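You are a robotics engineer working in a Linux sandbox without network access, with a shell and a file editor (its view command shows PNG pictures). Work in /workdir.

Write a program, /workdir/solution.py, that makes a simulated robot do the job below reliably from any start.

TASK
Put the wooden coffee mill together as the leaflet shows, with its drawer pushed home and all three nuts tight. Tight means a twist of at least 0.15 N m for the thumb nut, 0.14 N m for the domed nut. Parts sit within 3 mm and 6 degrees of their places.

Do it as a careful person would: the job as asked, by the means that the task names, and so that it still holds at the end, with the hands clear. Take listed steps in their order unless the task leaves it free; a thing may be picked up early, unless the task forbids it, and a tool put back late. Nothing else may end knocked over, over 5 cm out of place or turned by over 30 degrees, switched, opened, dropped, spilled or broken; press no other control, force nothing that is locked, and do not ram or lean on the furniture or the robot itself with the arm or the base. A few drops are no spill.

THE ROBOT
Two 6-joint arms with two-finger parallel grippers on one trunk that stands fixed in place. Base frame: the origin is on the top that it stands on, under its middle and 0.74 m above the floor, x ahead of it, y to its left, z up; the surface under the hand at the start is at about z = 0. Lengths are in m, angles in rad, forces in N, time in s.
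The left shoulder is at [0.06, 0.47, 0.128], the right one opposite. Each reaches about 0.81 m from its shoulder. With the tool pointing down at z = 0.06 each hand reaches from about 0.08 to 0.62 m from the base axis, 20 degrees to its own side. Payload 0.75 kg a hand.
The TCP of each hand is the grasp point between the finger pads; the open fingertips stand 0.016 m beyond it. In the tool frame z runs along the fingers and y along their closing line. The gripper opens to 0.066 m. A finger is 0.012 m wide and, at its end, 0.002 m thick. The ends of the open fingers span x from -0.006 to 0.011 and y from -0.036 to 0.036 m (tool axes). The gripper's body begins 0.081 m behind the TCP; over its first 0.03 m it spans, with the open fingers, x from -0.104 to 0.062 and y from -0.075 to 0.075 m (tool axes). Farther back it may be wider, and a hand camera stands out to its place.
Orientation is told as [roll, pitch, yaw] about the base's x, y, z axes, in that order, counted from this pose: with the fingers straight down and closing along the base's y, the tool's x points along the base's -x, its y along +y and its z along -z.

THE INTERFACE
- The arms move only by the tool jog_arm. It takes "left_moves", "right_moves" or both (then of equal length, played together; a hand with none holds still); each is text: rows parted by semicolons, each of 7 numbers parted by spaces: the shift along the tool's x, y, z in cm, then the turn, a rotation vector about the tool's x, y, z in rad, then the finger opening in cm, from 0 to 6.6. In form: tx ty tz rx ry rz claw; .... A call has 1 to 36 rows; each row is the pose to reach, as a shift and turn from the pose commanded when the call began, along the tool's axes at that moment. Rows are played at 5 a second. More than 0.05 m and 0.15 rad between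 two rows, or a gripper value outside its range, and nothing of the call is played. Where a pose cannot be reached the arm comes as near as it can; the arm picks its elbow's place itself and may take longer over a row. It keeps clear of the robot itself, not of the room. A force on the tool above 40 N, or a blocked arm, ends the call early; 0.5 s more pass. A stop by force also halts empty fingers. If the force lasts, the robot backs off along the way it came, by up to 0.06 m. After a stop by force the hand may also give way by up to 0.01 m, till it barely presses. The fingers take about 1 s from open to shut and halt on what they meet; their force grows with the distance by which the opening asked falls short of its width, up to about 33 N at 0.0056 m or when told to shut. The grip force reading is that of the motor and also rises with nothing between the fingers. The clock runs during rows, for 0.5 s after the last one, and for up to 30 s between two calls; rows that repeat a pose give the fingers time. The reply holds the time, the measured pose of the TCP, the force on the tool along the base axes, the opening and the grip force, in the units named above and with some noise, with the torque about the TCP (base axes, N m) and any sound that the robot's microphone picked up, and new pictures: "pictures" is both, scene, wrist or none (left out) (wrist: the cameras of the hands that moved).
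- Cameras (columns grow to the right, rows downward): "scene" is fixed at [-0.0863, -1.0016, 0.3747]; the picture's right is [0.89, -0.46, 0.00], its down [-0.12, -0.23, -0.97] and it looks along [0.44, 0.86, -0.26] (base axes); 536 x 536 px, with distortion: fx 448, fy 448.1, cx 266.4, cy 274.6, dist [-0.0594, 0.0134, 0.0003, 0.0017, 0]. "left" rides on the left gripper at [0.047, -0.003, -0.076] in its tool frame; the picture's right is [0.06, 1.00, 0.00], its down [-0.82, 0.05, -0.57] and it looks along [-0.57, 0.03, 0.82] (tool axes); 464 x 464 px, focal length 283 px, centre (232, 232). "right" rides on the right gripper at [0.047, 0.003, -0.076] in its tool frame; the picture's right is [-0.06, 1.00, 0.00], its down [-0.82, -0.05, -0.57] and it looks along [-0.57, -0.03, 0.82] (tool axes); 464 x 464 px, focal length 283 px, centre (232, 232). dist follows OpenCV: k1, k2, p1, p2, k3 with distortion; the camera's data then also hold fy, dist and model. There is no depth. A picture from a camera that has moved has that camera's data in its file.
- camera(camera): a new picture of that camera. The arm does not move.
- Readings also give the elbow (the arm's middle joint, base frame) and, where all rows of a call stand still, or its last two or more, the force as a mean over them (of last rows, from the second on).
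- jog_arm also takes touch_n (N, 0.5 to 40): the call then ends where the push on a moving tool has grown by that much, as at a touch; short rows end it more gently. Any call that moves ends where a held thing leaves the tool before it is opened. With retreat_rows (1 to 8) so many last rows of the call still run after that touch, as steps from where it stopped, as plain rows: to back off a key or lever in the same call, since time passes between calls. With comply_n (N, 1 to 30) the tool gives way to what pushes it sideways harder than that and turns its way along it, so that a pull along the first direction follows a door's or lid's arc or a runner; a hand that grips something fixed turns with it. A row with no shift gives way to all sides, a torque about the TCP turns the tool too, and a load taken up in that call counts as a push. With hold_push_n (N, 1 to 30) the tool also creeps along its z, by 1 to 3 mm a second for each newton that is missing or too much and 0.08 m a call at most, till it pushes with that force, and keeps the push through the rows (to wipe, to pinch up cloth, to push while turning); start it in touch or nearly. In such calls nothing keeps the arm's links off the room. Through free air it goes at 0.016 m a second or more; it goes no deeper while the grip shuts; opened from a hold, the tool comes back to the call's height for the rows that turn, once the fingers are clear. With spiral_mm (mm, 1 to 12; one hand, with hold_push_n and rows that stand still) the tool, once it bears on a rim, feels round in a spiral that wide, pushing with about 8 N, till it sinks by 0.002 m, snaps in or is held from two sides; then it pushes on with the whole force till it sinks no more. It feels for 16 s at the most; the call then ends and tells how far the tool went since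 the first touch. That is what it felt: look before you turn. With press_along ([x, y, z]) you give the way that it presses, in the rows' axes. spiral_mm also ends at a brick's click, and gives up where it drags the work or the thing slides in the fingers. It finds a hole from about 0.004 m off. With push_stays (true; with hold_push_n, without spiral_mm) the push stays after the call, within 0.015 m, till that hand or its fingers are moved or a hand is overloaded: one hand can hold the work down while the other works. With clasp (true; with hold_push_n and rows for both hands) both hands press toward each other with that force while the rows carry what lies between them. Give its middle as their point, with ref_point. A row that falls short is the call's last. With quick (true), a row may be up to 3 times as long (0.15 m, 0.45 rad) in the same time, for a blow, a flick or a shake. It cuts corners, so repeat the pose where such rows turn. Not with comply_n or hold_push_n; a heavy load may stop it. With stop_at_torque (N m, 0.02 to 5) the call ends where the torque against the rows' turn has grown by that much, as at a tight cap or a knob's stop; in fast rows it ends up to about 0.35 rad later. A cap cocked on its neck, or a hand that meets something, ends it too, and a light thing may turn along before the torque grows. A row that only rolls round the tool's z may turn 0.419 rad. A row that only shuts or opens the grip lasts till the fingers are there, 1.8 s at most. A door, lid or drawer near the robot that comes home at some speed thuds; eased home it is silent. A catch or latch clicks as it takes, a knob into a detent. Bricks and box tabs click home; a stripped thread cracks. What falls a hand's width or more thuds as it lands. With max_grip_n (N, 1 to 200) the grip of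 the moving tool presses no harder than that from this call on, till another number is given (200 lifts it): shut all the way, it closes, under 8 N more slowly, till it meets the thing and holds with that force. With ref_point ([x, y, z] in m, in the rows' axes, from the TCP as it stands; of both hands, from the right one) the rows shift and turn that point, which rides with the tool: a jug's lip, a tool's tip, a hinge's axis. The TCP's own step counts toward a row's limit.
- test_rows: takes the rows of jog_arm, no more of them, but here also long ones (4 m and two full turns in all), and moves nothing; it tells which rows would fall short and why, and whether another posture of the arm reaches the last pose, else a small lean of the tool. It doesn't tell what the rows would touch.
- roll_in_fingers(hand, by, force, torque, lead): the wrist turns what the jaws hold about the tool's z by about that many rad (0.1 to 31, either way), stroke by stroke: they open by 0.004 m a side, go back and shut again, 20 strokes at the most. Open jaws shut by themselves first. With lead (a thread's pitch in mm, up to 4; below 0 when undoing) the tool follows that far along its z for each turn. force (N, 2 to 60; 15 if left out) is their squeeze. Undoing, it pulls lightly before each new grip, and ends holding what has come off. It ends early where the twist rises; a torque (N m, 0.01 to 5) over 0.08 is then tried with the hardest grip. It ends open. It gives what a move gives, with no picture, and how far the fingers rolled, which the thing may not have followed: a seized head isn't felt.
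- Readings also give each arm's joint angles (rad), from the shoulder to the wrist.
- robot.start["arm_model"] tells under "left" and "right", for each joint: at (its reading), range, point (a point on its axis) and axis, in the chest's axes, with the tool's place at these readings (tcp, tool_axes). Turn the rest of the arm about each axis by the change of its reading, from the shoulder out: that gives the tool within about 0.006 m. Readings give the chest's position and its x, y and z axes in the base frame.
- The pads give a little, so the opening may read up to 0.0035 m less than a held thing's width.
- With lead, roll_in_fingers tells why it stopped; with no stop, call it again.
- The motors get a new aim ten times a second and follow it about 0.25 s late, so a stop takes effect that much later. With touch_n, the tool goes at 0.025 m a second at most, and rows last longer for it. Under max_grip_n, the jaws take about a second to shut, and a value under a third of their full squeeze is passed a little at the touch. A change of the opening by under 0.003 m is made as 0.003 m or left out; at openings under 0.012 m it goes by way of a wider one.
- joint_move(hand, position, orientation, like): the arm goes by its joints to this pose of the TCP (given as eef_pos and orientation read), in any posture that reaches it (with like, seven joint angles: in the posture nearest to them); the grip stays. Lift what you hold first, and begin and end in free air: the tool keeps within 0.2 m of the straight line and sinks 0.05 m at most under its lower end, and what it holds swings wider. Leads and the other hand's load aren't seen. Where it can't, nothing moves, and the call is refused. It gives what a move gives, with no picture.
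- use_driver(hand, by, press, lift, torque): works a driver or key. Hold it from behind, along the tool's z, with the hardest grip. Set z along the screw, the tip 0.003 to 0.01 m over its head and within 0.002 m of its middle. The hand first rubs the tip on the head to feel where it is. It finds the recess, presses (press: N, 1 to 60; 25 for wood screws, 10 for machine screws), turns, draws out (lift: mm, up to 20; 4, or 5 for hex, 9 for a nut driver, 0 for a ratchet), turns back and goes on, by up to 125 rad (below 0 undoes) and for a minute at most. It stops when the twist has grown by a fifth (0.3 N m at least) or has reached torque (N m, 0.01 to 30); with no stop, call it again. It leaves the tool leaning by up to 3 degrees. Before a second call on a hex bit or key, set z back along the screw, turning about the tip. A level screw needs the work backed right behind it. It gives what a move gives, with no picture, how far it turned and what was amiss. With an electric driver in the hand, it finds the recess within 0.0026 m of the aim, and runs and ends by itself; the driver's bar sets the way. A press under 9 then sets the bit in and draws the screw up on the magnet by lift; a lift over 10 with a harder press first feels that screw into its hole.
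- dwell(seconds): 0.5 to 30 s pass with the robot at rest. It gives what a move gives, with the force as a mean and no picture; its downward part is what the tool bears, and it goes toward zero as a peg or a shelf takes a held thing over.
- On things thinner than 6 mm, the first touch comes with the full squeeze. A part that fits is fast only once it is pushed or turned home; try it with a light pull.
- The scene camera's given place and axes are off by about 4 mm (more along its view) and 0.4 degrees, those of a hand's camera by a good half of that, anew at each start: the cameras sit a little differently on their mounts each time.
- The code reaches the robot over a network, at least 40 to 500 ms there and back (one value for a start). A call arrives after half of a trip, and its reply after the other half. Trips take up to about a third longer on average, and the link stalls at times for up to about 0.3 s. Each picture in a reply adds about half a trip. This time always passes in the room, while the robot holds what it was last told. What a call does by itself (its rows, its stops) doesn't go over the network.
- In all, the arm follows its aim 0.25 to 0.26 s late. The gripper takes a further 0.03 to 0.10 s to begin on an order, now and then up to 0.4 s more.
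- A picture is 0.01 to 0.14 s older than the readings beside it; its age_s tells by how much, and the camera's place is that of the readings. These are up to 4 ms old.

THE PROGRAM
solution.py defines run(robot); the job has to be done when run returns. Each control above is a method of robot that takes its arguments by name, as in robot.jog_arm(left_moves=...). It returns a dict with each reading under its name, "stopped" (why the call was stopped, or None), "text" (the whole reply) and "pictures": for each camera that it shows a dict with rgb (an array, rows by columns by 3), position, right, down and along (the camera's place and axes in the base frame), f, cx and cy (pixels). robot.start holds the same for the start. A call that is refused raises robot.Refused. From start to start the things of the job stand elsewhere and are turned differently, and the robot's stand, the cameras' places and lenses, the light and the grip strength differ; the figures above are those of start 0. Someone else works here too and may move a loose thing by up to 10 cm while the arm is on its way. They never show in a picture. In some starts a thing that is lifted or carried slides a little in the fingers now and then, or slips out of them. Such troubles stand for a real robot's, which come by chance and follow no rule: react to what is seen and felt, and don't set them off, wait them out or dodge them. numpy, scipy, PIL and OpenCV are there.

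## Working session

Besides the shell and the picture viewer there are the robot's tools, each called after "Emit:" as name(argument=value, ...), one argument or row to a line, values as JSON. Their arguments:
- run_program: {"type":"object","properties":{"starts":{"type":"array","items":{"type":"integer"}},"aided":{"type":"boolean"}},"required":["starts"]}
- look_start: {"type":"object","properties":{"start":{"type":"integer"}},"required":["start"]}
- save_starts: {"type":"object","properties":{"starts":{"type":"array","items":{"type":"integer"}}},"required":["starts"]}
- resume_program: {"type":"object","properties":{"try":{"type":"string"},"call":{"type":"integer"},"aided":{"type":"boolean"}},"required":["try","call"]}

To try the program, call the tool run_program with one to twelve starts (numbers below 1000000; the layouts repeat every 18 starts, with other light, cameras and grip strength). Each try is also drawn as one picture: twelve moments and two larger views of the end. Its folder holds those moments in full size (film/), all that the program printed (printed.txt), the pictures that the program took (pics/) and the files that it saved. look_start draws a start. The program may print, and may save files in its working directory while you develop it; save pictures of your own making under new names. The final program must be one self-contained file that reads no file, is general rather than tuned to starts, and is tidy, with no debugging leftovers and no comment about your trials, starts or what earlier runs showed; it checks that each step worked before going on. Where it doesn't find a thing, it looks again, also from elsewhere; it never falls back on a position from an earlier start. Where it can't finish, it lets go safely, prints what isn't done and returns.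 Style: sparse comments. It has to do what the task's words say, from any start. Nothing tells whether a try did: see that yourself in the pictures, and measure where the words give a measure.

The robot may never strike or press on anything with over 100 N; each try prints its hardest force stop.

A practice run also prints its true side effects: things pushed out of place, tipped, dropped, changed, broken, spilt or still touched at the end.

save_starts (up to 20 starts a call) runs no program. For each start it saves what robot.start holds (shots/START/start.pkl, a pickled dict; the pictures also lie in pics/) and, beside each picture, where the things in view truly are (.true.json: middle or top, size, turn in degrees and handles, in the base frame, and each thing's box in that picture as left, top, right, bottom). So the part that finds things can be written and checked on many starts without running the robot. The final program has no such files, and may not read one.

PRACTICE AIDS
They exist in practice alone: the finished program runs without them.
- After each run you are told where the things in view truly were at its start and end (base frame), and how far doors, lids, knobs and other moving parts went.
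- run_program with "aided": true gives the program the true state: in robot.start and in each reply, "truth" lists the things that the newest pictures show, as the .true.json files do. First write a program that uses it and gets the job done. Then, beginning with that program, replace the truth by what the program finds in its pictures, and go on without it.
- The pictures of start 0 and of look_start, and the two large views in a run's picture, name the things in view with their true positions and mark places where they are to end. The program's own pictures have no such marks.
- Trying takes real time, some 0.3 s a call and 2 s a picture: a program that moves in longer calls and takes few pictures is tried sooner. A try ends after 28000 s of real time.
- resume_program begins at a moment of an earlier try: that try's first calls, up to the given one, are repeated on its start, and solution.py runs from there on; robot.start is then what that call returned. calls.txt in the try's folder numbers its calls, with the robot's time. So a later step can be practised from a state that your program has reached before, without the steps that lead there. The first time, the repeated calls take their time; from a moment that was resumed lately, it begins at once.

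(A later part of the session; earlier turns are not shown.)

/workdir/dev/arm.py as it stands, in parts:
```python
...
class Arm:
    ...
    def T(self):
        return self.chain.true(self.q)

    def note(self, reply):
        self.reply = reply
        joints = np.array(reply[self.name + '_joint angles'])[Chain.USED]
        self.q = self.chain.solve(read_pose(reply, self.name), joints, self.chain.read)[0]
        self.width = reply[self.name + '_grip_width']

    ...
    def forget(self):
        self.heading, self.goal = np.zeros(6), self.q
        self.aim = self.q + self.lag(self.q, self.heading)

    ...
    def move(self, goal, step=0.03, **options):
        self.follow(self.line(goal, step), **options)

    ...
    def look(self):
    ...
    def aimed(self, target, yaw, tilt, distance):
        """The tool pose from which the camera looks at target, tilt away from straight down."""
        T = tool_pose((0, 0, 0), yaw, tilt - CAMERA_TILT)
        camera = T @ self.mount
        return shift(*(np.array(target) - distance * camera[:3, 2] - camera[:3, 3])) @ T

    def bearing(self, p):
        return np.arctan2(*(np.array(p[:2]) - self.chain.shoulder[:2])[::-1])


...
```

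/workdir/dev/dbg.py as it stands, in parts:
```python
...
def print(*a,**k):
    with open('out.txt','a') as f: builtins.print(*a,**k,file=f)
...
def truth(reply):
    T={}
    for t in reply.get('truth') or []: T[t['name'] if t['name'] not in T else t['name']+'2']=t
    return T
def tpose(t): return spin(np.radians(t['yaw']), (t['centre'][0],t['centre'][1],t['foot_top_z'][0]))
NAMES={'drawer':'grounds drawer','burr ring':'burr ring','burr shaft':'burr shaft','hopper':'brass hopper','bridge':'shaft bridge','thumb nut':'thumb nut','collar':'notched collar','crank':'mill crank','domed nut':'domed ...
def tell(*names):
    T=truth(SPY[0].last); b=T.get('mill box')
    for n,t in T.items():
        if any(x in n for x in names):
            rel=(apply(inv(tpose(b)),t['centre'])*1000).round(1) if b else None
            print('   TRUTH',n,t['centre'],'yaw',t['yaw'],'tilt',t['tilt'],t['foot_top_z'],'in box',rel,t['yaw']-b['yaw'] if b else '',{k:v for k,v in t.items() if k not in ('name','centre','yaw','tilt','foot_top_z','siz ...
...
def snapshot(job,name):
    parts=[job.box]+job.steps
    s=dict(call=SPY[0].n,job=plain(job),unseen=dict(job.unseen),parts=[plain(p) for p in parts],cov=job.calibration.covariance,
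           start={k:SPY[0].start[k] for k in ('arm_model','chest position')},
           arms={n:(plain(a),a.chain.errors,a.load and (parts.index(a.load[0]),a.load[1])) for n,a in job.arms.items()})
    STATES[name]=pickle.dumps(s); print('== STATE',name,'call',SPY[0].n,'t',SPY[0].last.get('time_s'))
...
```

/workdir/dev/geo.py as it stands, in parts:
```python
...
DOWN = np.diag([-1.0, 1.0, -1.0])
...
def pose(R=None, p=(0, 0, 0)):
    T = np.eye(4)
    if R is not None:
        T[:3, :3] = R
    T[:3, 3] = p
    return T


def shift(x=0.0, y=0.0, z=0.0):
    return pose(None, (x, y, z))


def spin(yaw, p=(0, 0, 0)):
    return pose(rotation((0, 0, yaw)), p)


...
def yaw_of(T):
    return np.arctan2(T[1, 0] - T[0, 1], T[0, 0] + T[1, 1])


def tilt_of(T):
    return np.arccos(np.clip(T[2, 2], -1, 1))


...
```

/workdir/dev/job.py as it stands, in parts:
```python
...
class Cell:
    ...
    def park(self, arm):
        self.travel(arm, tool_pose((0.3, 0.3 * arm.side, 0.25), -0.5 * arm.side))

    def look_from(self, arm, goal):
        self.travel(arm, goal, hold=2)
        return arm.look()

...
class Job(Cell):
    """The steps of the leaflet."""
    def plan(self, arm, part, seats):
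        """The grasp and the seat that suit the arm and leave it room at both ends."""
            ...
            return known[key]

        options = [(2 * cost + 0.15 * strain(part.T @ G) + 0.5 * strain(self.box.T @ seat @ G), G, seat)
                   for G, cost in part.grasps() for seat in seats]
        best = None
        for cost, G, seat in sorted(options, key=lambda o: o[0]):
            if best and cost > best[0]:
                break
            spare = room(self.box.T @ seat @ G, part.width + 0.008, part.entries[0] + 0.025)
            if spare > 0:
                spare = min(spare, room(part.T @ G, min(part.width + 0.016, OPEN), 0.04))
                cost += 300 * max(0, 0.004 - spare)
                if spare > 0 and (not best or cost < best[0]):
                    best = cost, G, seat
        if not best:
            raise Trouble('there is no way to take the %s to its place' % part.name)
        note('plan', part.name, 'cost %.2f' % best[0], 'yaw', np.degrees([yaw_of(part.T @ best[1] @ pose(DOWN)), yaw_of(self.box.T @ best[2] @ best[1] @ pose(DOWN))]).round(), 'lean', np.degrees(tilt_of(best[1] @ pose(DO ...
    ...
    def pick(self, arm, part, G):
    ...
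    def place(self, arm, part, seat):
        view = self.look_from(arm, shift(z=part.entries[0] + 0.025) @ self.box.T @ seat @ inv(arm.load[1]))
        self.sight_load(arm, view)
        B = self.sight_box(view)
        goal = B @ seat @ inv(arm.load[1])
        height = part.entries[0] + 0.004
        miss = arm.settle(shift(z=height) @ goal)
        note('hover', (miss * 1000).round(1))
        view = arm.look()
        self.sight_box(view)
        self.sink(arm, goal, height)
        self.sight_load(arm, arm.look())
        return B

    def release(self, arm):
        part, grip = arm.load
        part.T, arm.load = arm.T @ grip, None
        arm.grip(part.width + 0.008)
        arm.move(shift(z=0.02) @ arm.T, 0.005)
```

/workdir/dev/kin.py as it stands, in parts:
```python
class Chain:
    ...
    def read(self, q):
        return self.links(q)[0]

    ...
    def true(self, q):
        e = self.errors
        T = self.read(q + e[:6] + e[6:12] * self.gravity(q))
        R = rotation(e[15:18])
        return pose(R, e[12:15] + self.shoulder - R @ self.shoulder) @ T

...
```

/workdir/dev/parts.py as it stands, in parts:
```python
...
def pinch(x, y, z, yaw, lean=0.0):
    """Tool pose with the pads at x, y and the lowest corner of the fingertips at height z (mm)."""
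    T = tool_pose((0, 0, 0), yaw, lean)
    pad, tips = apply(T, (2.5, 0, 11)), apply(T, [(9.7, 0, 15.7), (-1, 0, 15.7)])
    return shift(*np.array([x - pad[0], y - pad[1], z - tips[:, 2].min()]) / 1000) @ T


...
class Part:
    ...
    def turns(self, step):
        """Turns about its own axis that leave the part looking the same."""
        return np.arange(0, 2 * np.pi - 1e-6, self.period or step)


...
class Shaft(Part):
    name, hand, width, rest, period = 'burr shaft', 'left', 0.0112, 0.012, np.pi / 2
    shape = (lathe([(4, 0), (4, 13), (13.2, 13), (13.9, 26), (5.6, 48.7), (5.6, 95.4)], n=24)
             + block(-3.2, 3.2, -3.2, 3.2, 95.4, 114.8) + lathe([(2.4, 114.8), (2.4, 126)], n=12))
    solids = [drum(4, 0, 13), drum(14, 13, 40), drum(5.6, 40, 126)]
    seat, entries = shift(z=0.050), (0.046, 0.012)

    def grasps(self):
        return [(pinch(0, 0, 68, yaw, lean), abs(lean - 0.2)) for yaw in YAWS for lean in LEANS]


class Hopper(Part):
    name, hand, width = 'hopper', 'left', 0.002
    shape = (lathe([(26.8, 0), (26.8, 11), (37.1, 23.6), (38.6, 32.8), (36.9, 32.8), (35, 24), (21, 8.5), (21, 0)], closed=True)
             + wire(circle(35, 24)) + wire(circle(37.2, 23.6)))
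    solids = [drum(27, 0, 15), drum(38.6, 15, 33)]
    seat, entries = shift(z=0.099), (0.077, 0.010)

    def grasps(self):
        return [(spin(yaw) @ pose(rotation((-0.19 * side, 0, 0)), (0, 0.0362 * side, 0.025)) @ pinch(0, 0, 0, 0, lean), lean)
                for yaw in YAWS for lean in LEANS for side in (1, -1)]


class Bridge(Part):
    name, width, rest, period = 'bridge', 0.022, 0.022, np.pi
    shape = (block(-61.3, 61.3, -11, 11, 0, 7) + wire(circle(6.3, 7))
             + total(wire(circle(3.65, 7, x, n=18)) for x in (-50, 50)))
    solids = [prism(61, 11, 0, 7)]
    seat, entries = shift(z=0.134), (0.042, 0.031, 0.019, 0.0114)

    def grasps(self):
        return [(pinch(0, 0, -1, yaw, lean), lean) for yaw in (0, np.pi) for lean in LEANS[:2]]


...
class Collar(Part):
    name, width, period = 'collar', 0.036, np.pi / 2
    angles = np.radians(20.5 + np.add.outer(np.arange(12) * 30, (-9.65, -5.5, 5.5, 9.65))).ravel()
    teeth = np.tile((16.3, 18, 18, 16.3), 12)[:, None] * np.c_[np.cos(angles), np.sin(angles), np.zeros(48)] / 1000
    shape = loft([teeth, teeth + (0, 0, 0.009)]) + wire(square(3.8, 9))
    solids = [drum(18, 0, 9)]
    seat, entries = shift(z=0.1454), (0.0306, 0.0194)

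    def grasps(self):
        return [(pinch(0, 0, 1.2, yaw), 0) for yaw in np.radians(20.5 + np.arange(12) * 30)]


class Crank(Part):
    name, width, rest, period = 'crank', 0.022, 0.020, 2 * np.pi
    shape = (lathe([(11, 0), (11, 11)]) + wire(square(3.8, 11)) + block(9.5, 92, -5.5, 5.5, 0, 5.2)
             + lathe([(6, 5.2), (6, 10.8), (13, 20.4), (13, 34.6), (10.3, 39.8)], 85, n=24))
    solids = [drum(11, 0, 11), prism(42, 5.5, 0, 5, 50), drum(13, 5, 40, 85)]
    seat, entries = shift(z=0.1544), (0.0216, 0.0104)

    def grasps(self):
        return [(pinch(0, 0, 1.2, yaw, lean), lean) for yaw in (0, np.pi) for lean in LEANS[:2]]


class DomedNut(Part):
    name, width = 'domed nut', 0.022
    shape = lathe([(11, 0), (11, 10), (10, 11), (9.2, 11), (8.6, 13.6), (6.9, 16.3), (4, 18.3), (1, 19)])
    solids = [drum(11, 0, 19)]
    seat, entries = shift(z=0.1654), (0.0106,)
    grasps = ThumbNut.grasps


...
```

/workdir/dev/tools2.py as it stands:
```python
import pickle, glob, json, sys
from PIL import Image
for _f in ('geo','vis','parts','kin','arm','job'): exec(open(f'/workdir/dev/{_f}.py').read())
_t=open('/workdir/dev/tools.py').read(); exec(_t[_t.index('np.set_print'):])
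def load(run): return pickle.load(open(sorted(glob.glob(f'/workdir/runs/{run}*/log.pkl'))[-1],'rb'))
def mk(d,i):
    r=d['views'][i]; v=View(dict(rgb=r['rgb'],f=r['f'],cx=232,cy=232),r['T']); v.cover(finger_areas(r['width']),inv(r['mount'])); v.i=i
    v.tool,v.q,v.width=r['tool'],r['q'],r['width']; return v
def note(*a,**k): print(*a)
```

Emit:
resume_program(
  try="010_start4",
  call=51,
  aided=true,
)

```text
start 4: the program ran to its end; ended at 313 s after 103 calls; force stops 0; side effects: none; picture: runs/011_start4/film.png
truly, at the start (base frame, m): mill box middle [0.227, -0.04, 0.077], turned -83.0 degrees; grounds drawer middle [0.275, 0.27, 0.031], turned -85.0 degrees; burr ring middle [0.389, 0.296, 0.027], turned -85.0 degrees; burr shaft middle [0.383, 0.195, 0.075], turned -85.0 degrees; brass hopper middle [0.259, 0.133, 0.027], turned -85.0 degrees; shaft bridge middle [0.415, -0.33, 0.026], turned -90.0 degrees; notched collar middle [0.295, -0.42, 0.015], turned -90.0 degrees; mill crank middle [0.337, -0.324, 0.04], turned -90.0 degrees; domed nut middle [0.235, -0.37, 0.02], turned -90.0 degrees; thumb nut middle [0.245, -0.25, 0.016], turned -90.0 degrees; thumb nut middle [0.245, -0.31, 0.016], turned -90.0 degrees; mill fittings board middle [0.325, -0.33, 0.011], turned -90.0 degrees; mill parts board middle [0.322, 0.209, 0.012], turned -85.0 degrees; box mill leaflet middle [0.581, -0.419, 0.133], turned -92.0 degrees
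truly, at the end (base frame, m): mill box middle [0.227, -0.04, 0.077], turned -83.0 degrees; grounds drawer middle [0.274, 0.27, 0.031], turned -85.0 degrees; burr ring middle [0.228, -0.039, 0.092], turned -128.0 degrees; burr shaft middle [0.228, -0.04, 0.117], turned -79.0 degrees; brass hopper middle [0.229, -0.039, 0.116], turned -69.0 degrees; shaft bridge middle [0.415, -0.33, 0.026], turned -90.0 degrees; notched collar middle [0.295, -0.42, 0.015], turned -90.0 degrees; mill crank middle [0.337, -0.324, 0.04], turned -90.0 degrees; domed nut middle [0.235, -0.37, 0.02], turned -90.0 degrees; thumb nut middle [0.245, -0.25, 0.016], turned -90.0 degrees; thumb nut middle [0.245, -0.31, 0.016], turned -90.0 degrees; mill fittings board middle [0.325, -0.33, 0.011], turned -90.0 degrees; mill parts board middle [0.321, 0.209, 0.012], turned -85.0 degrees; box mill leaflet middle [0.581, -0.419, 0.133], turned -92.0 degrees
truly, parts that move: pink cake box left front ear turns from 90 (shut) to 0 (open) degrees: -0 at the start, -0 to -0 on the way, -0 at the end
```

```bash
cd /workdir; cat runs/011*/out.txt | cut -c1-200
```

```text
[51] plan burr ring cost 0.00 yaw [-25. -68.] lean 0.0
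[54] refind 0.83 [-3.4  0.8  0.4  0.4  2.4  0. ] <0 v0>
[55] hover [ 0.  -0.1 -0.3 -3.1 -3.6  4.1]
[56] low [-0.7 -0.2  4.5 -0.1  2.8 -1.4]
[57] down [-0.2 -0.3  0.5 -2.  -0.7 -1.7]
[58] closed [-0.2 -0.  -0.5  1.6  2.  -3.8] width 0.0391 33.2
[60] load 0.81 413 [ 0.4  0.1 -0.4 -3.2 -4.7  0. ] [0.1  0.09 0.13 3.35 3.06 0.05] <1 v1>
   TRUTH burr ring [0.385, 0.297, 0.055] yaw -85.0 tilt 1 [0.037, 0.072] in box [-315.2  197.9   55. ] -2.0 
== STATE hold burr ring call 60 t None
[62] load 0.79 409 [ 0.1 -0.  -0.2 -0.8  2.9 -0. ] [0.1  0.1  0.12 3.03 3.53 0.02] <2 v2>
[62] box 0.87 379 [-0.   0.3 -0.3  0.7 -2.5  2.7] [0.11 0.14 0.09 1.27 1.   0.86] <3 v2>
[65] hover [-0.1  0.   0.1 -1.9 -3.9  1.8]
[66] box 0.88 406 [ 0.2  0.5 -0.3  1.1 -3.4  1.6] [0.09 0.1  0.07 0.87 0.74 0.66] <4 v3>
[67] height 19.0 reached 22.9 [ 0.7  0.2 -3.6  1.5 -5.1] [  6.9 -21.2   3.6]
[68] height 14.0 reached 18.3 [ 0.9  0.3 -3.6  1.4 -5.4] [  7.  -20.3   2.2]
[69] height 9.0 reached 13.0 [ 0.8  0.2 -3.3  0.5 -3.9] [  6.8 -20.8   2.6]
[70] height 4.0 reached 7.2 [ 0.7  0.4 -3.   2.7 -5.2] [  6.5 -19.8   2.4]
[71] height -1.0 reached 4.4 [ 1.   0.1 -4.9  2.  -4.5] [  6.4 -17.    1.8]
[72] height -6.0 reached 0.2 [ 0.7  0.6 -8.7  0.6 -5. ] [  5.3 -16.    6.5]
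[73] height -11.0 reached 0.1 [  0.8   0.6 -13.1  -2.   -3.2] [ 0.4 -3.1 10.4]
[74] load 0.79 405 [ 0.3  0.   0.1 -2.  11.6  0. ] [0.1  0.11 0.13 3.11 3.55 0.03] <5 v4>
   TRUTH mill box [0.227, -0.04, 0.077] yaw -83.0 tilt 0 [0.0, 0.153] in box [ 0.  0. 77.] 0.0 
   TRUTH burr ring [0.229, -0.039, 0.092] yaw -128.0 tilt 0 [0.075, 0.109] in box [-0.7  2.1 92. ] -45.0 
   TRUTH mill box [0.227, -0.04, 0.077] yaw -83.0 tilt 0 [0.0, 0.153] in box [ 0.  0. 77.] 0.0 
   TRUTH burr ring [0.229, -0.039, 0.092] yaw -128.0 tilt 0 [0.075, 0.109] in box [-0.7  2.1 92. ] -45.0 
   TRUTH burr shaft [0.383, 0.195, 0.075] yaw -85.0 tilt 0 [0.012, 0.138] in box [-214.2  183.5   75. ] -2.0 
   TRUTH brass hopper [0.259, 0.133, 0.027] yaw -85.0 tilt 0 [0.01, 0.043] in box [-167.8   52.8   27. ] -2.0 
== STATE burr ring call 78 t None
[78] plan burr shaft cost 0.10 yaw [-70. -68.] lean 10.0
[81] refind 0.73 [-1.4  1.  -0.8  6.4 -3.7 11. ] <6 v6>
[85] hover [ 0.2 -0.8  1.3 -3.4 -0.8 -3.5]
[86] low [-0.5  0.1  5.6 -3.9 -2.9 -1. ]
[87] down [-0.5 -1.1 -0.6  0.9  1.  -1.5]
[88] closed [-0.7 -0.5 -1.9  0.9  1.  -1.6] width 0.0101 32.6
[90] load 0.72 236 [ -1.4   1.   -0.4  -6.2 -24.9  36.4] [ 0.14  0.19  0.21  3.15  1.63 13.7 ] <7 v7>
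   TRUTH burr shaft [0.381, 0.196, 0.102] yaw -84.0 tilt 1 [0.039, 0.165] in box [-215.5  181.6  102. ] -1.0 
== STATE hold burr shaft call 90 t None
[92] load 0.71 234 [ 0.1 -0.1 -0.3  2.8 -1.4  8.4] [ 0.14  0.17  0.21  2.88  1.68 13.89] <8 v8>
[92] box 0.96 161 [-0.2  0.1  0.1  0.2  0.8  2.9] [0.38 0.38 0.21 3.34 4.69 2.34] <9 v8>
[96] hover [-0.4  1.1  0.3 -3.2 -5.   4.1]
[97] box 0.91 226 [-0.2  0.5 -0.4  1.3 -1.3  0.8] [0.14 0.2  0.14 1.62 1.37 1.25] <10 v9>
[98] height 45.0 reached 51.6 [-0.9  0.  -8.3 -8.3  1.2] [  3.6 -11.2   2. ]
[99] height 40.0 reached 47.4 [-1.  -0.5 -8.7 -7.4  0.7] [  5.5 -14.9   4. ]
[100] height 35.0 reached 41.4 [-1.2 -0.1 -6.5 -7.6  0.4] [  4.9 -16.4   4. ]
[101] height 30.0 reached 36.5 [-1.3 -0.2 -6.9 -6.7 -0. ] [  5.2 -16.3   4.5]
[102] height 25.0 reached 33.1 [-0.9 -0.7 -9.6 -7.9 -0.4] [  5.7 -13.8   3.6]
[103] height 20.0 reached 27.9 [-0.9 -0.7 -9.6 -7.9 -0.8] [  4.7 -14.1   3.8]
[104] height 15.0 reached 19.4 [-0.9 -0.2 -9.1 -6.6  0.5] [  5.3 -13.5   4.1]
[105] height 10.0 reached 15.9 [ -1.3  -0.9 -13.2  -7.2   0. ] [ 3.4 -8.5  3.8]
[106] height 5.0 reached 9.5 [-0.4 -0.3 -8.3 -8.4 -0.9] [ 1.  -1.9  2.3]
[107] height 0.0 reached 2.9 [-0.1 -0.4 -8.7 -7.5  0.5] [-3.7 10.4 -0.5]
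[108] height -5.0 reached 2.9 [-0.1 -0.5 -6.5 -7.6  0.7] [-1.4  5.7  8.2]
[109] height -10.0 reached 2.8 [  0.7  -2.2 -22.5 -13.4   0.1] [ 4.5 -9.8 20.3]
[110] load 0.64 238 [  2.4  -0.5  -0.2  -1.4  49.  -27.5] [ 0.2   0.26  0.17  3.58  2.22 14.33] <11 v10>
   TRUTH mill box [0.227, -0.04, 0.077] yaw -83.0 tilt 0 [0.0, 0.153] in box [ 0.  0. 77.] 0.0 
   TRUTH burr shaft [0.228, -0.042, 0.117] yaw -79.0 tilt 2 [0.054, 0.181] in box [  2.1   0.7 117. ] 4.0 
   TRUTH mill box [0.227, -0.04, 0.077] yaw -83.0 tilt 0 [0.0, 0.153] in box [ 0.  0. 77.] 0.0 
   TRUTH burr ring [0.227, -0.04, 0.092] yaw -128.0 tilt 0 [0.075, 0.109] in box [ 0.  0. 92.] -45.0 
   TRUTH burr shaft [0.228, -0.04, 0.117] yaw -79.0 tilt 0 [0.054, 0.18] in box [  0.1   1.  117. ] 4.0 
   TRUTH brass hopper [0.258, 0.133, 0.027] yaw -84.0 tilt 0 [0.01, 0.043] in box [-167.9   51.9   27. ] -1.0 
== STATE burr shaft call 114 t None
[114] plan hopper cost 0.13 yaw [-55. -38.] lean 11.0
[117] refind 0.81 [-2.8 -0.3 -0.4  4.7 -4.6  0. ] <12 v12>
[120] hover [ 0.1  0.3 -0.8 -1.5  1.7 -7. ]
[121] low [-0.1 -0.6  5.6  1.   1.3 -5.6]
[122] down [-0.7 -0.7  0.4  1.9 -0.3 -3.9]
[123] closed [-0.6 -0.8 -0.4  0.1 -5.  -4.1] width 0.0019 33.7
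[125] load 0.86 546 [  0.6  -0.6  -0.5  22.8 -15.7  -0. ] [0.1  0.1  0.15 2.11 2.45 0.41] <13 v13>
   TRUTH brass hopper [0.256, 0.133, 0.056] yaw -85.0 tilt 1 [0.039, 0.074] in box [-168.2   49.9   56. ] -2.0 
== STATE hold hopper call 125 t None
[127] load 0.83 547 [ 0.1  0.1  0.  -1.7  1.6 -0. ] [0.09 0.12 0.16 2.15 2.52 0.38] <14 v14>
[127] box 0.89 346 [ 0.1 -0.4 -0.1  0.7  0.7  3.9] [0.26 0.14 0.25 1.33 2.13 1.39] <15 v14>
[130] hover [-0.  -0.2  0.3 -5.7  4.5  0.1]
[131] box 0.90 338 [-0.1 -0.4 -0.4  0.6  0.4  1.9] [0.24 0.12 0.24 1.21 2.02 1.32] <16 v15>
[132] height 76.0 reached 77.5 [ 1.   0.1 -1.2  2.   3.6] [  9.9 -20.3   8. ]
[133] height 71.0 reached 70.5 [0.9 0.3 3.  3.5 3. ] [  9.6 -21.5   7. ]
[134] height 66.0 reached 65.2 [1.1 0.6 3.1 3.2 2.5] [ 11.1 -21.5   6.6]
[135] height 61.0 reached 59.7 [ 1.9  1.4  3.6 -1.2  4.8] [ 11.1 -20.7   5.1]
[136] height 56.0 reached 55.5 [ 1.8  1.4  5.7 -1.7  7.4] [ 10.  -20.2   6. ]
[137] height 51.0 reached 50.4 [ 1.5  2.2  3.  -2.2  5.9] [ 10.3 -20.4   5.4]
[138] height 46.0 reached 47.2 [ 1.8  1.4  2.5 -3.1  3.7] [  9.7 -18.    4.4]
[139] height 41.0 reached 42.1 [ 1.7  1.4  2.6 -3.3  3.3] [  8.8 -18.2   4.2]
[140] height 36.0 reached 35.7 [ 1.8  1.6  2.7 -3.5  2.8] [  9.8 -18.9   5.5]
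[141] height 31.0 reached 32.2 [ 1.7  1.6  2.6 -3.5  4.5] [  8.6 -17.6   5.7]
[142] height 26.0 reached 26.2 [ 1.6  1.7  4.  -2.1  3.1] [  8.8 -18.1   4.1]
[143] height 21.0 reached 22.6 [ 1.7  1.7  2.8 -3.8  1.8] [  7.6 -12.7   2.7]
[144] height 16.0 reached 17.2 [ 1.5  1.6  2.9 -3.9  1.4] [  7.8 -16.9   2.8]
[145] height 11.0 reached 13.2 [ 1.8  1.3 -1.9 -6.5  3. ] [  7.5 -15.    3.3]
[146] height 6.0 reached 6.1 [ 0.2  0.4 -8.8  0.5  2.8] [  7.  -15.6   5.7]
[147] height 1.0 reached 1.9 [ 0.5  1.4 -3.5 -4.   2.3] [ 2.9 -6.2  4. ]
[148] height -4.0 reached -0.5 [ 0.8  0.9 -3.7 -1.2  2.3] [ 1.  -0.8  8.8]
[149] height -9.0 reached -0.5 [  1.    0.6 -10.4  -4.7   0.2] [ 5.1 -7.4 18.8]
[150] load 0.71 542 [-0.1 -0.4 -0.2 15.1 -3.5 -0. ] [0.11 0.14 0.18 2.54 3.19 0.51] <17 v16>
   TRUTH mill box [0.227, -0.04, 0.077] yaw -83.0 tilt 0 [0.0, 0.153] in box [ 0.  0. 77.] 0.0 
   TRUTH brass hopper [0.229, -0.039, 0.116] yaw -69.0 tilt 1 [0.099, 0.133] in box [ -0.7   2.1 116. ] 14.0 
   TRUTH mill box [0.227, -0.04, 0.077] yaw -83.0 tilt 0 [0.0, 0.153] in box [ 0.  0. 77.] 0.0 
   TRUTH burr ring [0.228, -0.039, 0.092] yaw -128.0 tilt 0 [0.075, 0.109] in box [-0.9  1.1 92. ] -45.0 
   TRUTH burr shaft [0.228, -0.04, 0.117] yaw -79.0 tilt 0 [0.054, 0.18] in box [  0.1   1.  117. ] 4.0 
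   TRUTH brass hopper [0.229, -0.039, 0.116] yaw -69.0 tilt 0 [0.099, 0.132] in box [ -0.7   2.1 116. ] 14.0 
== STATE hopper call 154 t None
```

```bash
cd /workdir; python3 - <<'E'
s=open('dev/parts.py').read()
s=s.replace("shift(z=0.050), (0.046, 0.012)","shift(z=0.054), (0.055, 0.043)")
s=s.replace("shift(z=0.099), (0.077, 0.010)","shift(z=0.099), (0.081, 0.010)")
s=s.replace("shift(z=0.134), (0.042, 0.031, 0.019, 0.0114)","shift(z=0.134), (0.046,)")
s=s.replace("pinch(0, 0, -1, yaw, lean)","pinch(0, 0, -3, yaw, lean)")
s=s.replace("shift(z=0.1454), (0.0306, 0.0194)","shift(z=0.1494), (0.0306,)")
s=s.replace("shift(z=0.1544), (0.0216, 0.0104)","shift(z=0.1584), (0.0216,)")
s=s.replace("shift(z=0.1654), (0.0106,)","shift(z=0.1694), (0.0106,)")
open('dev/parts.py','w').write(s)
s=open('dev/job.py').read()
s=s.replace("height = part.entries[0] + 0.004\n","height = part.entries[-1] + 0.004\n        arm.move(shift(z=height + 0.01) @ goal, 0.008, learn=0)\n")
s=s.replace("part.entries[0] + 0.025","part.entries[0] + 0.02")
open('dev/job.py','w').write(s)
E
cat > dev/m2.py <<'E'
def inspect(job,arm,tilt=0.9):
    c=job.box.T[:3,3]+(0,0,0.14); job.look_from(arm,arm.aimed(c,arm.bearing(c),tilt,0.2))
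def main(job,robot):
    job.park(job.arms['left']); arm=job.arms['right']
    for part in job.steps[4:6]:
        if part.mounted: continue
        TAG[0]=part.name
        G,seat=job.plan(arm,part,[part.seat@spin(a) for a in part.turns(np.radians(15))])
        job.pick(arm,part,G); tell(NAMES[part.name]); snapshot(job,'hold '+part.name)
        job.place(arm,part,seat); tell(NAMES[part.name],'mill box','burr shaft'); snapshot(job,'on '+part.name)
        if 'nut' in part.name:
            for k in range(3):
                arm.note(robot.roll_in_fingers(hand='right',by=31,force=15,torque=0.2,lead=1.0)); arm.forget(); arm.opening=arm.width
                note('rolled',arm.T[:3,3],np.degrees(yaw_of(arm.T@pose(DOWN))),arm.width); arm.look(); tell('thumb','mill box','bridge')
        job.release(arm); part.mounted=True
        inspect(job,arm); tell('burr shaft','bridge','thumb','mill box'); snapshot(job,part.name)
E
./b m2 011 hopper
```

```text
/workdir/runs/011_start4/log.pkl call 154
ok 1180 lines
```

Emit:
resume_program(
  try="011_start4",
  call=154,
  aided=true,
)

```text
start 4: the program ran to its end; ended at 317 s after 1 calls; force stops 0; side effects: none; picture: runs/012_start4/film.png
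truly, at the start (base frame, m): mill box middle [0.227, -0.04, 0.077], turned -83.0 degrees; grounds drawer middle [0.275, 0.27, 0.031], turned -85.0 degrees; burr ring middle [0.389, 0.296, 0.027], turned -85.0 degrees; burr shaft middle [0.383, 0.195, 0.075], turned -85.0 degrees; brass hopper middle [0.259, 0.133, 0.027], turned -85.0 degrees; shaft bridge middle [0.415, -0.33, 0.026], turned -90.0 degrees; notched collar middle [0.295, -0.42, 0.015], turned -90.0 degrees; mill crank middle [0.337, -0.324, 0.04], turned -90.0 degrees; domed nut middle [0.235, -0.37, 0.02], turned -90.0 degrees; thumb nut middle [0.245, -0.25, 0.016], turned -90.0 degrees; thumb nut middle [0.245, -0.31, 0.016], turned -90.0 degrees; mill fittings board middle [0.325, -0.33, 0.011], turned -90.0 degrees; mill parts board middle [0.322, 0.209, 0.012], turned -85.0 degrees; box mill leaflet middle [0.581, -0.419, 0.133], turned -92.0 degrees
truly, at the end (base frame, m): mill box middle [0.227, -0.04, 0.077], turned -83.0 degrees; grounds drawer middle [0.274, 0.27, 0.031], turned -85.0 degrees; burr ring middle [0.228, -0.039, 0.092], turned -128.0 degrees; burr shaft middle [0.228, -0.04, 0.117], turned -79.0 degrees; brass hopper middle [0.229, -0.039, 0.116], turned -69.0 degrees; shaft bridge middle [0.415, -0.33, 0.026], turned -90.0 degrees; notched collar middle [0.295, -0.42, 0.015], turned -90.0 degrees; mill crank middle [0.337, -0.324, 0.04], turned -90.0 degrees; domed nut middle [0.235, -0.37, 0.02], turned -90.0 degrees; thumb nut middle [0.245, -0.25, 0.016], turned -90.0 degrees; thumb nut middle [0.245, -0.31, 0.016], turned -90.0 degrees; mill fittings board middle [0.325, -0.33, 0.011], turned -90.0 degrees; mill parts board middle [0.321, 0.209, 0.012], turned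 -85.0 degrees; box mill leaflet middle [0.581, -0.419, 0.133], turned -92.0 degrees
truly, parts that move: pink cake box left front ear turns from 90 (shut) to 0 (open) degrees: -0 at the start, -0 to -0 on the way, -0 at the end
```

```bash
cd /workdir; cat runs/012*/out.txt | cut -c1-400
```

```text
Traceback (most recent call last):
  File "solution.py", line 1161, in run
    try: main(job,SPY[0])
         ~~~~^^^^^^^^^^^^
  File "solution.py", line 1171, in main
    G,seat=job.plan(arm,part,[part.seat@spin(a) for a in part.turns(np.radians(15))])
           ~~~~~~~~^^^^^^^^^^^^^^^^^^^^^^^^^^^^^^^^^^^^^^^^^^^^^^^^^^^^^^^^^^^^^^^^^^
  File "solution.py", line 1014, in plan
    raise Trouble('there is no way to take the %s to its place' % part.name)
<run_path>.Trouble: there is no way to take the bridge to its place
```

```bash
cd /workdir; export OMP_NUM_THREADS=1; sed -i 's/drum(38.6, 15, 33)/drum(38.6, 15, 29)/; s/pinch(0, 0, -3, yaw, lean)/pinch(0, 0, -1.5, yaw, lean)/' dev/parts.py
cat > dev/lay.py <<'E'
exec(open('/workdir/dev/tools2.py').read())
import time
NAMES={'drawer':'grounds drawer','burr ring':'burr ring','burr shaft':'burr shaft','hopper':'brass hopper','bridge':'shaft bridge','thumb nut':'thumb nut','collar':'notched collar','crank':'mill crank','domed nut':'domed nut','box':'mill box'}
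def layout(s):
    class R: start=pickle.load(open(f'/workdir/shots/{s}/start.pkl','rb'))
    job=Job(R); seen={}
    for f in glob.glob(f'/workdir/shots/{s}/pics/*.true.json'): seen.update(truth({'truth':json.load(open(f))['things']}))
    job.box.T=tpose(seen['mill box']); n=0
    for p in job.steps:
        name=NAMES[p.name]
        if p.name=='thumb nut': name+=('','2')[n]; n+=1
        if name not in seen: p.T=job.steps[0].T@shift(0.135,-0.03); continue
        p.T=tpose(seen[name])
        if p.name=='crank': p.T=p.T@shift(-0.0435)
    job.unseen={}
    return job
E
cat > dev/p1.py <<'E'
exec(open('/workdir/dev/lay.py').read())
def note(*a,**k): pass
for s in range(18):
    job=layout(s); out=[]; t0=time.time()
    for part in job.steps:
        if part.name=='drawer': part.T=job.box.T@part.seat; continue
        arm=job.arms[part.hand]
        try:
            G,seat=job.plan(arm,part,[part.seat@spin(a) for a in part.turns(np.radians(15))])
            out.append('%s %4d %4d %2d'%(part.name[-4:],*np.degrees([yaw_of(part.T@G@pose(DOWN)),yaw_of(job.box.T@seat@G@pose(DOWN)),tilt_of(G@pose(DOWN))])))
        except Trouble: out.append(part.name[-4:]+'    FAIL     '); seat=part.seat
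        part.T=job.box.T@seat
    print('%2d'%s,'|'.join(out),'%.0fs'%(time.time()-t0))
E
python3 dev/p1.py; ./b m2 011 hopper
```

```text
 0 ring  -32  -76 10|haft  -62  -76 10|pper  -61  -60 14|idge   90   74  0| nut   45   74  0| nut   45   74  0|llar   -9   64  0|rank   90   74  0| nut   29   73  0 2s
 1 ring  -29  -72  0|haft  -59  -72 10|pper  -58  -42 10|idge   91   78  0| nut   46   78  0| nut   46   78  0|llar   -8   68  0|rank   91   78  0| nut   30   62  0 1s
 2 ring  -21  -63  0|haft  -67  -63 10|pper  -52  -63 10|idge   93   87 10| nut   48   87  0| nut    FAIL     |llar    FAIL     |rank   93   87 10| nut    FAIL      4s
 3 ring  -12  -73  0|haft  -43  -73 10|pper  -42  -57 14|idge   90   61  0| nut   60   62  0| nut   45   61  0|llar   20   82  0|rank   90   61  0| nut   45   61  0 1s
 4 ring  -25  -68  0|haft  -70  -68 10|pper  -55  -38 10|idge   90   97  0| nut   45   97  0| nut   45   97  0|llar   -9   87  0|rank   90   97  0| nut   29   66  0 2s
 5 ring  -30  -77 19|haft  -60  -62 19|pper  -61  -93 22|idge   82   88  0| nut   52   88  0| nut   37   88  0|llar   42   48  0|rank   82   88  0| nut   37   57  0 3s
 6 ring  -32  -70 19|haft  -17  -70 19|pper  -63  -86 22|idge   93  125  0| nut   48  125  0| nut   33  124  0|llar   24   55  0|rank   93  125  0| nut   33   64  0 3s
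 7 ring  -21  -74  0|haft  -52  -74 10|pper  -52  -58 10|idge   87   61  0| nut   57   61  0| nut   41   61  0|llar   17   81  0|rank   87   61  0| nut   41   75  0 1s
 8 ring  -33  -74 19|haft  -19  -74 29|pper  -62  -27 22|idge   87  106  0| nut   41  106  0| nut   41  106  0|llar   47   66  0|rank   87  106  0| nut   26   60  0 3s
 9 ring  -19  -80 10|haft  -19  -80 19|pper  -48  -34 14|idge   98  115  0| nut   53  115  0| nut   37  114  0|llar  -31   75  0|rank   98  115  0| nut   23   70  0 4s
10 ring  -31  -76 19|haft  -47  -61 29|pper  -59  -73 31|idge   89   58  0| nut   44   58  0| nut   28   58  0|llar  -10   49  0|rank   89   58  0| nut   28   58  0 3s
11 ring  -30  -71  0|haft    0  -71 10|pper  -45  -26 10|idge   93  109  0| nut   48  109  0| nut   33  108  0|llar  -35   69  0|rank   93  109  0| nut   19   64  0 2s
12 ring  -30  -72  0|haft  -14  -87 10|pper  -60  -42 10|idge   90  108  0| nut   45  108  0| nut   45  108  0|llar   50   68  0|rank   90  108  0| nut   29   62  0 2s
13 ring  -30  -78 10|haft  -14  -78 19|pper  -60  -18 10|idge   90  117  0| nut   45  117  0| nut   45  117  0|llar   20   47  0|rank   90  117  0| nut   29   72  0 3s
14 ring  -20  -77 10|haft  -65  -62 19|pper  -49  -31 14|idge   90   88  0| nut   45   88  0| nut   45   88  0|llar   -9   78  0|rank   90   88  0| nut   29   72  0 3s
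15 ring  -35  -65  0|haft  -50  -65 10|pper  -49  -64 14|idge   98   70  0| nut   53   70  0| nut   37   69  0|llar   -1   60  0|rank   98   70  0| nut   23   70  0 1s
16 ring  -29  -71  0|haft  -44  -71 10|pper  -59  -71 14|idge   83   63  0| nut   53   64  0| nut   53   64  0|llar   13   84  0|rank   83   63  0| nut   38   63  0 1s
17 ring  -30  -76 10|haft  -75  -61 19|pper  -59  -30 14|idge  100   89  0| nut   39   88  0| nut   39   88  0|llar    0   79  0|rank  100   89  0| nut   25   59  0 3s
/workdir/runs/011_start4/log.pkl call 154
ok 1180 lines
```

Emit:
resume_program(
  try="011_start4",
  call=154,
  aided=true,
)

```text
start 4: the program ran to its end; ended at 610 s after 74 calls; force stops 0; side effects: none; picture: runs/013_start4/film.png
truly, at the start (base frame, m): mill box middle [0.227, -0.04, 0.077], turned -83.0 degrees; grounds drawer middle [0.275, 0.27, 0.031], turned -85.0 degrees; burr ring middle [0.389, 0.296, 0.027], turned -85.0 degrees; burr shaft middle [0.383, 0.195, 0.075], turned -85.0 degrees; brass hopper middle [0.259, 0.133, 0.027], turned -85.0 degrees; shaft bridge middle [0.415, -0.33, 0.026], turned -90.0 degrees; notched collar middle [0.295, -0.42, 0.015], turned -90.0 degrees; mill crank middle [0.337, -0.324, 0.04], turned -90.0 degrees; domed nut middle [0.235, -0.37, 0.02], turned -90.0 degrees; thumb nut middle [0.245, -0.25, 0.016], turned -90.0 degrees; thumb nut middle [0.245, -0.31, 0.016], turned -90.0 degrees; mill fittings board middle [0.325, -0.33, 0.011], turned -90.0 degrees; mill parts board middle [0.322, 0.209, 0.012], turned -85.0 degrees; box mill leaflet middle [0.581, -0.419, 0.133], turned -92.0 degrees
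truly, at the end (base frame, m): mill box middle [0.23, -0.019, 0.077], turned -80.0 degrees; grounds drawer middle [0.274, 0.27, 0.031], turned -85.0 degrees; burr ring middle [0.231, -0.02, 0.092], turned -125.0 degrees; burr shaft middle [0.231, -0.019, 0.117], turned -77.0 degrees; brass hopper middle [0.231, -0.02, 0.116], turned -66.0 degrees; shaft bridge middle [0.231, -0.019, 0.138], turned -81.0 degrees; notched collar middle [0.295, -0.42, 0.015], turned -90.0 degrees; mill crank middle [0.337, -0.323, 0.04], turned -90.0 degrees; domed nut middle [0.235, -0.369, 0.02], turned -90.0 degrees; thumb nut middle [0.24, -0.068, 0.152], turned -7.0 degrees; thumb nut middle [0.245, -0.309, 0.016], turned -90.0 degrees; mill parts board middle [0.321, 0.209, 0.012], turned -85.0 degrees; mill fittings board middle [0.325, -0.33, 0.011], turned -90.0 degrees
truly, parts that move: pink cake box right front ear turns from 90 (shut) to 0 (open) degrees: -0 at the start, -0 to -0 on the way, -0 at the end
```

```bash
cd /workdir; cat runs/013*/out.txt | cut -c1-400
```

```text
[155] plan bridge cost 1.19 yaw [90. 97.] lean 0.0
[158] refind 0.71 [ 1.3 -1.   1.2  2.4  0.1  6.3] <0 v0>
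[162] hover [-0.7  0.2 -0.6 -3.1  4.7  5.4]
[163] low [ 0.9  0.2  5.1  1.5 -0.4 -0.5]
[164] down [-0.4 -0.5 -0.2  1.2  1.4 -1. ]
[165] closed [-0.6 -0.3 -0.9  1.2  1.5 -3.1] width 0.0211 32.8
[167] load 0.80 277 [ 0.2 -0.  -0.1 -4.8 -8.3  1.1] [ 0.1   0.09  0.16  3.05 17.36  0.87] <1 v1>
   TRUTH shaft bridge [0.412, -0.331, 0.052] yaw -90.0 tilt 0 [0.049, 0.056] in box [311.4 148.2  52. ] -7.0 
== STATE hold bridge call 167 t None
[169] load 0.72 276 [ 0.2 -0.2 -0.9  4.5 12.7  1.3] [ 0.11  0.09  0.16  4.16 18.43  0.98] <2 v2>
[169] box 0.96 116 [ 0.1  0.  -0.4 -0.6 -0.  -1.8] [0.53 2.98 0.23 4.36 5.18 2.5 ] <3 v2>
[174] hover [ 0.  -0.4 -0.4 -1.6 -0.9 -3.7]
[175] box 0.96 118 [ 0.2  0.   0.  -1.3 -0.1 -1.3] [0.52 2.98 0.19 4.15 5.18 2.41] <4 v3>
[176] height 45.0 reached 46.9 [ 0.3 -0.4  2.4  8.1  4.6] [1.2 4.3 2.6]
[177] height 40.0 reached 41.1 [1.  0.1 4.9 4.4 4. ] [3.  7.1 3.6]
[178] height 35.0 reached 34.6 [ 0.7 -0.2  2.6  6.1  3.2] [3.1 7.3 3.9]
[179] height 30.0 reached 31.4 [0.7 0.1 4.7 5.4 2.8] [1.5 4.3 3.9]
[180] height 25.0 reached 25.0 [ 0.2 -0.3  2.6  6.1  4.1] [0.4 2.4 2.9]
[181] height 20.0 reached 20.2 [0.6 0.2 5.6 6.4 3.5] [1.6 2.9 3.5]
[182] height 15.0 reached 14.6 [-0.  -0.5  4.6  6.3  2.8] [1.7 3.1 3.6]
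[183] height 10.0 reached 10.3 [-0.4 -0.4  4.7  5.3  2.3] [0.1 0.3 1.9]
[184] height 5.0 reached 5.3 [-0.5 -0.3  0.6  5.8  1.9] [1.7 2.  3.2]
[185] height 0.0 reached 1.1 [-0.5 -0.2  2.6  5.   1.4] [1.9 3.3 9.5]
[186] height -5.0 reached 1.0 [-0.6 -0.1 10.   1.8  4.2] [ 2.4  5.8 17.3]
[187] height -10.0 reached 0.9 [-0.7 -0.  19.5 -2.   4. ] [ 0.8  3.3 21. ]
[188] load 0.62 275 [ 0.2 -0.  -0.5  4.1 22.9  3.8] [ 0.11  0.08  0.18  4.1  17.55  1.01] <5 v4>
   TRUTH mill box [0.227, -0.04, 0.077] yaw -83.0 tilt 0 [0.0, 0.153] in box [ 0.  0. 77.] 0.0 
   TRUTH burr shaft [0.228, -0.039, 0.117] yaw -79.0 tilt 0 [0.054, 0.18] in box [ -0.9   1.1 117. ] 4.0 
   TRUTH shaft bridge [0.228, -0.039, 0.138] yaw -83.0 tilt 0 [0.134, 0.141] in box [ -0.9   1.1 138. ] 0.0 
== STATE on bridge call 188 t None
   TRUTH mill box [0.227, -0.04, 0.077] yaw -83.0 tilt 0 [0.0, 0.153] in box [ 0.  0. 77.] 0.0 
   TRUTH burr shaft [0.228, -0.039, 0.117] yaw -79.0 tilt 0 [0.054, 0.18] in box [ -0.9   1.1 117. ] 4.0 
   TRUTH shaft bridge [0.228, -0.039, 0.138] yaw -83.0 tilt 0 [0.134, 0.141] in box [ -0.9   1.1 138. ] 0.0 
   TRUTH thumb nut [0.245, -0.25, 0.016] yaw -90.0 tilt 0 [0.01, 0.022] in box [210.6  -7.7  16. ] -7.0 
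   TRUTH thumb nut2 [0.245, -0.31, 0.016] yaw -90.0 tilt 0 [0.01, 0.022] in box [270.2 -15.   16. ] -7.0 
== STATE bridge call 192 t None
[192] plan thumb nut cost 0.34 yaw [45. 97.] lean 0.0
[195] refind 0.59 [ 0.8 -0.9 -0.6  1.5 -2.1  0. ] <6 v6>
[197] hover [ 0.2  0.4  0.6 -4.3  0.1 -0.8]
[198] low [-0.2  0.2  5.4  4.3 -1.5 -2.3]
[199] down [-0.8 -0.5  1.2 -2.3  4.5 -2.6]
[200] down [-0.8 -0.5  1.2 -2.3  4.5 -2.6]
[201] down [-0.7 -0.5  1.2 -2.3  4.5 -2.6]
[203] closed [ 4.4 -3.7  1.3 -0.8 -7.2 -3.4] width 0.0206 32.3
[205] load 0.63 123 [ -0.8  -0.1   0.    4.  -28.3  -0. ] [ 0.23  0.23  0.4  16.14 14.02  0.06] <7 v7>
   TRUTH thumb nut [0.248, -0.256, 0.045] yaw -90.0 tilt 0 [0.039, 0.051] in box [216.9  -5.5  45. ] -7.0 
   TRUTH thumb nut2 [0.245, -0.309, 0.016] yaw -90.0 tilt 0 [0.01, 0.022] in box [269.2 -14.9  16. ] -7.0 
== STATE hold thumb nut call 205 t None
[207] load 0.68 122 [ 0.3  0.2 -0.6  1.5 21.   0. ] [ 0.18  0.26  0.41 11.07 16.31  0.33] <8 v8>
[207] box 0.57 339 [-0.3  0.2  0.1  0.4  3.9  1. ] [0.26 0.12 0.28 1.62 2.67 1.8 ] <9 v8>
[212] hover [ 0.4 -0.2 -0.1  5.3  3.1 -5.2]
[213] box 0.59 372 [-0.3 -0.1  0.2 -0.   2.3  2.6] [0.23 0.11 0.24 1.37 2.46 1.58] <10 v9>
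[214] height 11.0 reached 11.5 [ 0.6  0.  -2.2  6.9  0.3] [0.2 1.5 5.1]
[215] height 6.0 reached 5.8 [-0.   0.7 -2.3  6.8  1.7] [-1.2 -0.5  4.3]
[216] height 1.0 reached 5.5 [-0.2  0.6  5.2  2.8  1.6] [ 3.1  6.6 17.2]
[217] height -4.0 reached 5.4 [-0.2  0.6 13.7 -1.2  1.5] [ 1.7  2.9 21.6]
[218] load 0.75 122 [ 0.3 -0.1 -0.4 -0.3 14.6  0. ] [ 0.17  0.25  0.37 10.61 15.6   0.18] <11 v10>
   TRUTH mill box [0.228, -0.039, 0.077] yaw -83.0 tilt 0 [0.0, 0.153] in box [ 0. -0. 77.] 0.0 
   TRUTH burr shaft [0.228, -0.039, 0.117] yaw -79.0 tilt 0 [0.054, 0.18] in box [  0.  -0. 117.] 4.0 
   TRUTH thumb nut [0.235, -0.089, 0.153] yaw -34.0 tilt 0 [0.147, 0.159] in box [ 50.5   0.9 153. ] 49.0 
   TRUTH thumb nut2 [0.245, -0.309, 0.016] yaw -90.0 tilt 0 [0.01, 0.022] in box [270.1 -16.   16. ] -7.0 
== STATE on thumb nut call 218 t None
  [219] roll_in_fingers NOTE None ['fingers rolled: 3.63', 'strokes: 5']
[219] rolled [ 0.2445 -0.0885  0.1636] -106.19273644309524 0.066
   TRUTH mill box [0.229, -0.037, 0.077] yaw -84.0 tilt 0 [0.0, 0.153] in box [ 0.  0. 77.] 0.0 
   TRUTH shaft bridge [0.23, -0.037, 0.138] yaw -84.0 tilt 0 [0.134, 0.141] in box [  0.1   1.  138. ] 0.0 
   TRUTH thumb nut [0.235, -0.087, 0.152] yaw 127.0 tilt 0 [0.146, 0.158] in box [ 50.4   0.7 152. ] 211.0 
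   TRUTH thumb nut2 [0.245, -0.309, 0.016] yaw -90.0 tilt 0 [0.01, 0.022] in box [272.2 -12.5  16. ] -6.0 
  [221] roll_in_fingers NOTE the grip shut on nothing ['fingers rolled: 2.81', 'strokes: 3', 'stopped: the grip shut on nothing']
[221] rolled [ 0.2458 -0.0882  0.1629] -97.17581374281157 0.0
   TRUTH mill box [0.23, -0.019, 0.077] yaw -80.0 tilt 0 [0.0, 0.153] in box [ 0.  0. 77.] 0.0 
   TRUTH shaft bridge [0.231, -0.019, 0.138] yaw -81.0 tilt 0 [0.134, 0.141] in box [  0.2   1.  138. ] -1.0 
   TRUTH thumb nut [0.24, -0.068, 0.152] yaw -7.0 tilt 0 [0.146, 0.158] in box [ 50.    1.3 152. ] 73.0 
   TRUTH thumb nut2 [0.245, -0.309, 0.016] yaw -90.0 tilt 0 [0.01, 0.022] in box [288.2 -35.6  16. ] -10.0 
  [223] roll_in_fingers NOTE the jaws are shut, and hold nothing ['fingers rolled: 0.0', 'strokes: 0', 'stopped: the jaws are shut, and hold nothing']
[223] rolled [ 0.2459 -0.0882  0.1629] -97.29037573504013 0.0
   TRUTH mill box [0.23, -0.019, 0.077] yaw -80.0 tilt 0 [0.0, 0.153] in box [ 0.  0. 77.] 0.0 
   TRUTH shaft bridge [0.231, -0.019, 0.138] yaw -81.0 tilt 0 [0.134, 0.141] in box [  0.2   1.  138. ] -1.0 
   TRUTH thumb nut [0.24, -0.068, 0.152] yaw -7.0 tilt 0 [0.146, 0.158] in box [ 50.    1.3 152. ] 73.0 
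   TRUTH thumb nut2 [0.245, -0.309, 0.016] yaw -90.0 tilt 0 [0.01, 0.022] in box [288.2 -35.6  16. ] -10.0 
   TRUTH mill box [0.23, -0.019, 0.077] yaw -80.0 tilt 0 [0.0, 0.153] in box [ 0.  0. 77.] 0.0 
   TRUTH burr shaft [0.231, -0.019, 0.117] yaw -77.0 tilt 0 [0.054, 0.18] in box [  0.2   1.  117. ] 3.0 
   TRUTH shaft bridge [0.231, -0.019, 0.138] yaw -81.0 tilt 0 [0.134, 0.141] in box [  0.2   1.  138. ] -1.0 
   TRUTH thumb nut [0.24, -0.068, 0.152] yaw -7.0 tilt 0 [0.146, 0.158] in box [ 50.    1.3 152. ] 73.0 
   TRUTH thumb nut2 [0.245, -0.309, 0.016] yaw -90.0 tilt 0 [0.01, 0.022] in box [288.2 -35.6  16. ] -10.0 
== STATE thumb nut call 228 t None
```

```bash
cd /workdir; export OMP_NUM_THREADS=1; ./s 013 f3 f10 v11 v12; python3 - <<'E'
exec(open('/workdir/dev/tools2.py').read())
d=load('013')
for k,kw,a in d['log'][-14:-3]:
    print(k,a.get('time_s'),a.get('right_eef_pos'),a.get('right_orientation'),a.get('right_joint angles'),a.get('right_ft_force'),a.get('right_torque'))
print([a['text'] for k,kw,a in d['log'] if k=='roll_in_fingers'][0][:1500])
for i in (9,10,11,12): print(d['views'][i]['tool'][:3,3], d['views'][i]['tool'][:3,2])
print(d['box']@[0.05,0,0,1])
E
```

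```text
jog_arm 442.1 [0.2409, -0.094, 0.1656] [0.012, 0.047, 1.71] [1.129, 0.241, 0.0, 1.464, -0.016, 1.484, -0.579] [-1.2, -0.5, 4.3] [0.0, -0.19, 0.01]
jog_arm 444.1 [0.2407, -0.0941, 0.1653] [0.007, 0.04, 1.71] [1.129, 0.234, 0.0, 1.477, -0.016, 1.47, -0.579] [3.1, 6.6, 17.2] [-0.21, 0.2, -0.03]
jog_arm 446.2 [0.2407, -0.0941, 0.1651] [0.002, 0.032, 1.71] [1.131, 0.227, 0.0, 1.485, -0.017, 1.457, -0.578] [1.7, 2.9, 21.6] [-0.27, 0.22, -0.06]
camera None None None None None None
roll_in_fingers 516.4 [0.2424, -0.0966, 0.1644] [0.002, -0.053, -1.833] [1.122, 0.237, 0.0, 1.473, -0.01, 1.482, 2.955] [1.2, 2.8, 2.4] [-0.18, 0.03, 0.04]
camera None None None None None None
roll_in_fingers 595.9 [0.2436, -0.0962, 0.1636] [-0.011, -0.045, -1.675] [1.117, 0.237, 0.0, 1.473, -0.005, 1.475, 2.793] [-0.1, -0.6, -0.3] [0.04, -0.08, -0.01]
camera None None None None None None
roll_in_fingers 598.6 [0.2437, -0.0962, 0.1636] [-0.011, -0.045, -1.677] [1.117, 0.237, 0.0, 1.473, -0.005, 1.475, 2.793] [-0.1, -0.5, -0.2] [0.03, -0.06, 0.01]
camera None None None None None None
jog_arm 600.6 [0.2437, -0.0963, 0.1636] [-0.011, -0.045, -1.677] [1.117, 0.237, 0.0, 1.473, -0.005, 1.477, 2.793] [1.3, 1.2, 0.8] [0.03, -0.08, -0.01]
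time_s: 516.4
left_eef_pos: [0.2888, 0.3034, 0.2522]
left_orientation: [-0.021, 0.038, -0.52]
left_ft_force: [0.7, 0.3, 0.3]
left_mean force: [0.0, 0.1, 0.1]
left_torque: [0.02, 0.0, -0.02]
left_grip_width: 0.0098
left_gripper_force: 0.0
left_joint angles: [0.613, -0.225, 0.0, 1.737, 0.024, 1.669, 0.094]
left_elbow: [0.0529, 0.4748, 0.434]
right_eef_pos: [0.2424, -0.0966, 0.1644]
right_orientation: [0.002, -0.053, -1.833]
right_ft_force: [1.2, 2.8, 2.4]
right_mean force: [0.75, 2.24, 1.73]
right_torque: [-0.18, 0.03, 0.04]
right_grip_width: 0.066
right_gripper_force: 0.1
right_joint angles: [1.122, 0.237, 0.0, 1.473, -0.01, 1.482, 2.955]
right_elbow: [0.1162, -0.354, 0.4059]
chest position: [-0.0, 0.0, 0.1279]
chest axes: [[1.0, 0.0, 0.0], [0.0, 1.0, 0.0], [0.0, 0.0, 1.0]]
fingers rolled: 3.63
strokes: 5
[ 0.2433 -0.087   0.1749] [-0.0066  0.0031 -1.    ]
[ 0.2427 -0.0862  0.1644] [-0.0023  0.0115 -0.9999]
[ 0.2445 -0.0885  0.1636] [-0.0159 -0.0072 -0.9998]
[ 0.2458 -0.0882  0.1629] [-0.0193  0.0009 -0.9998]
[ 0.2425 -0.087   0.      1.    ]
```

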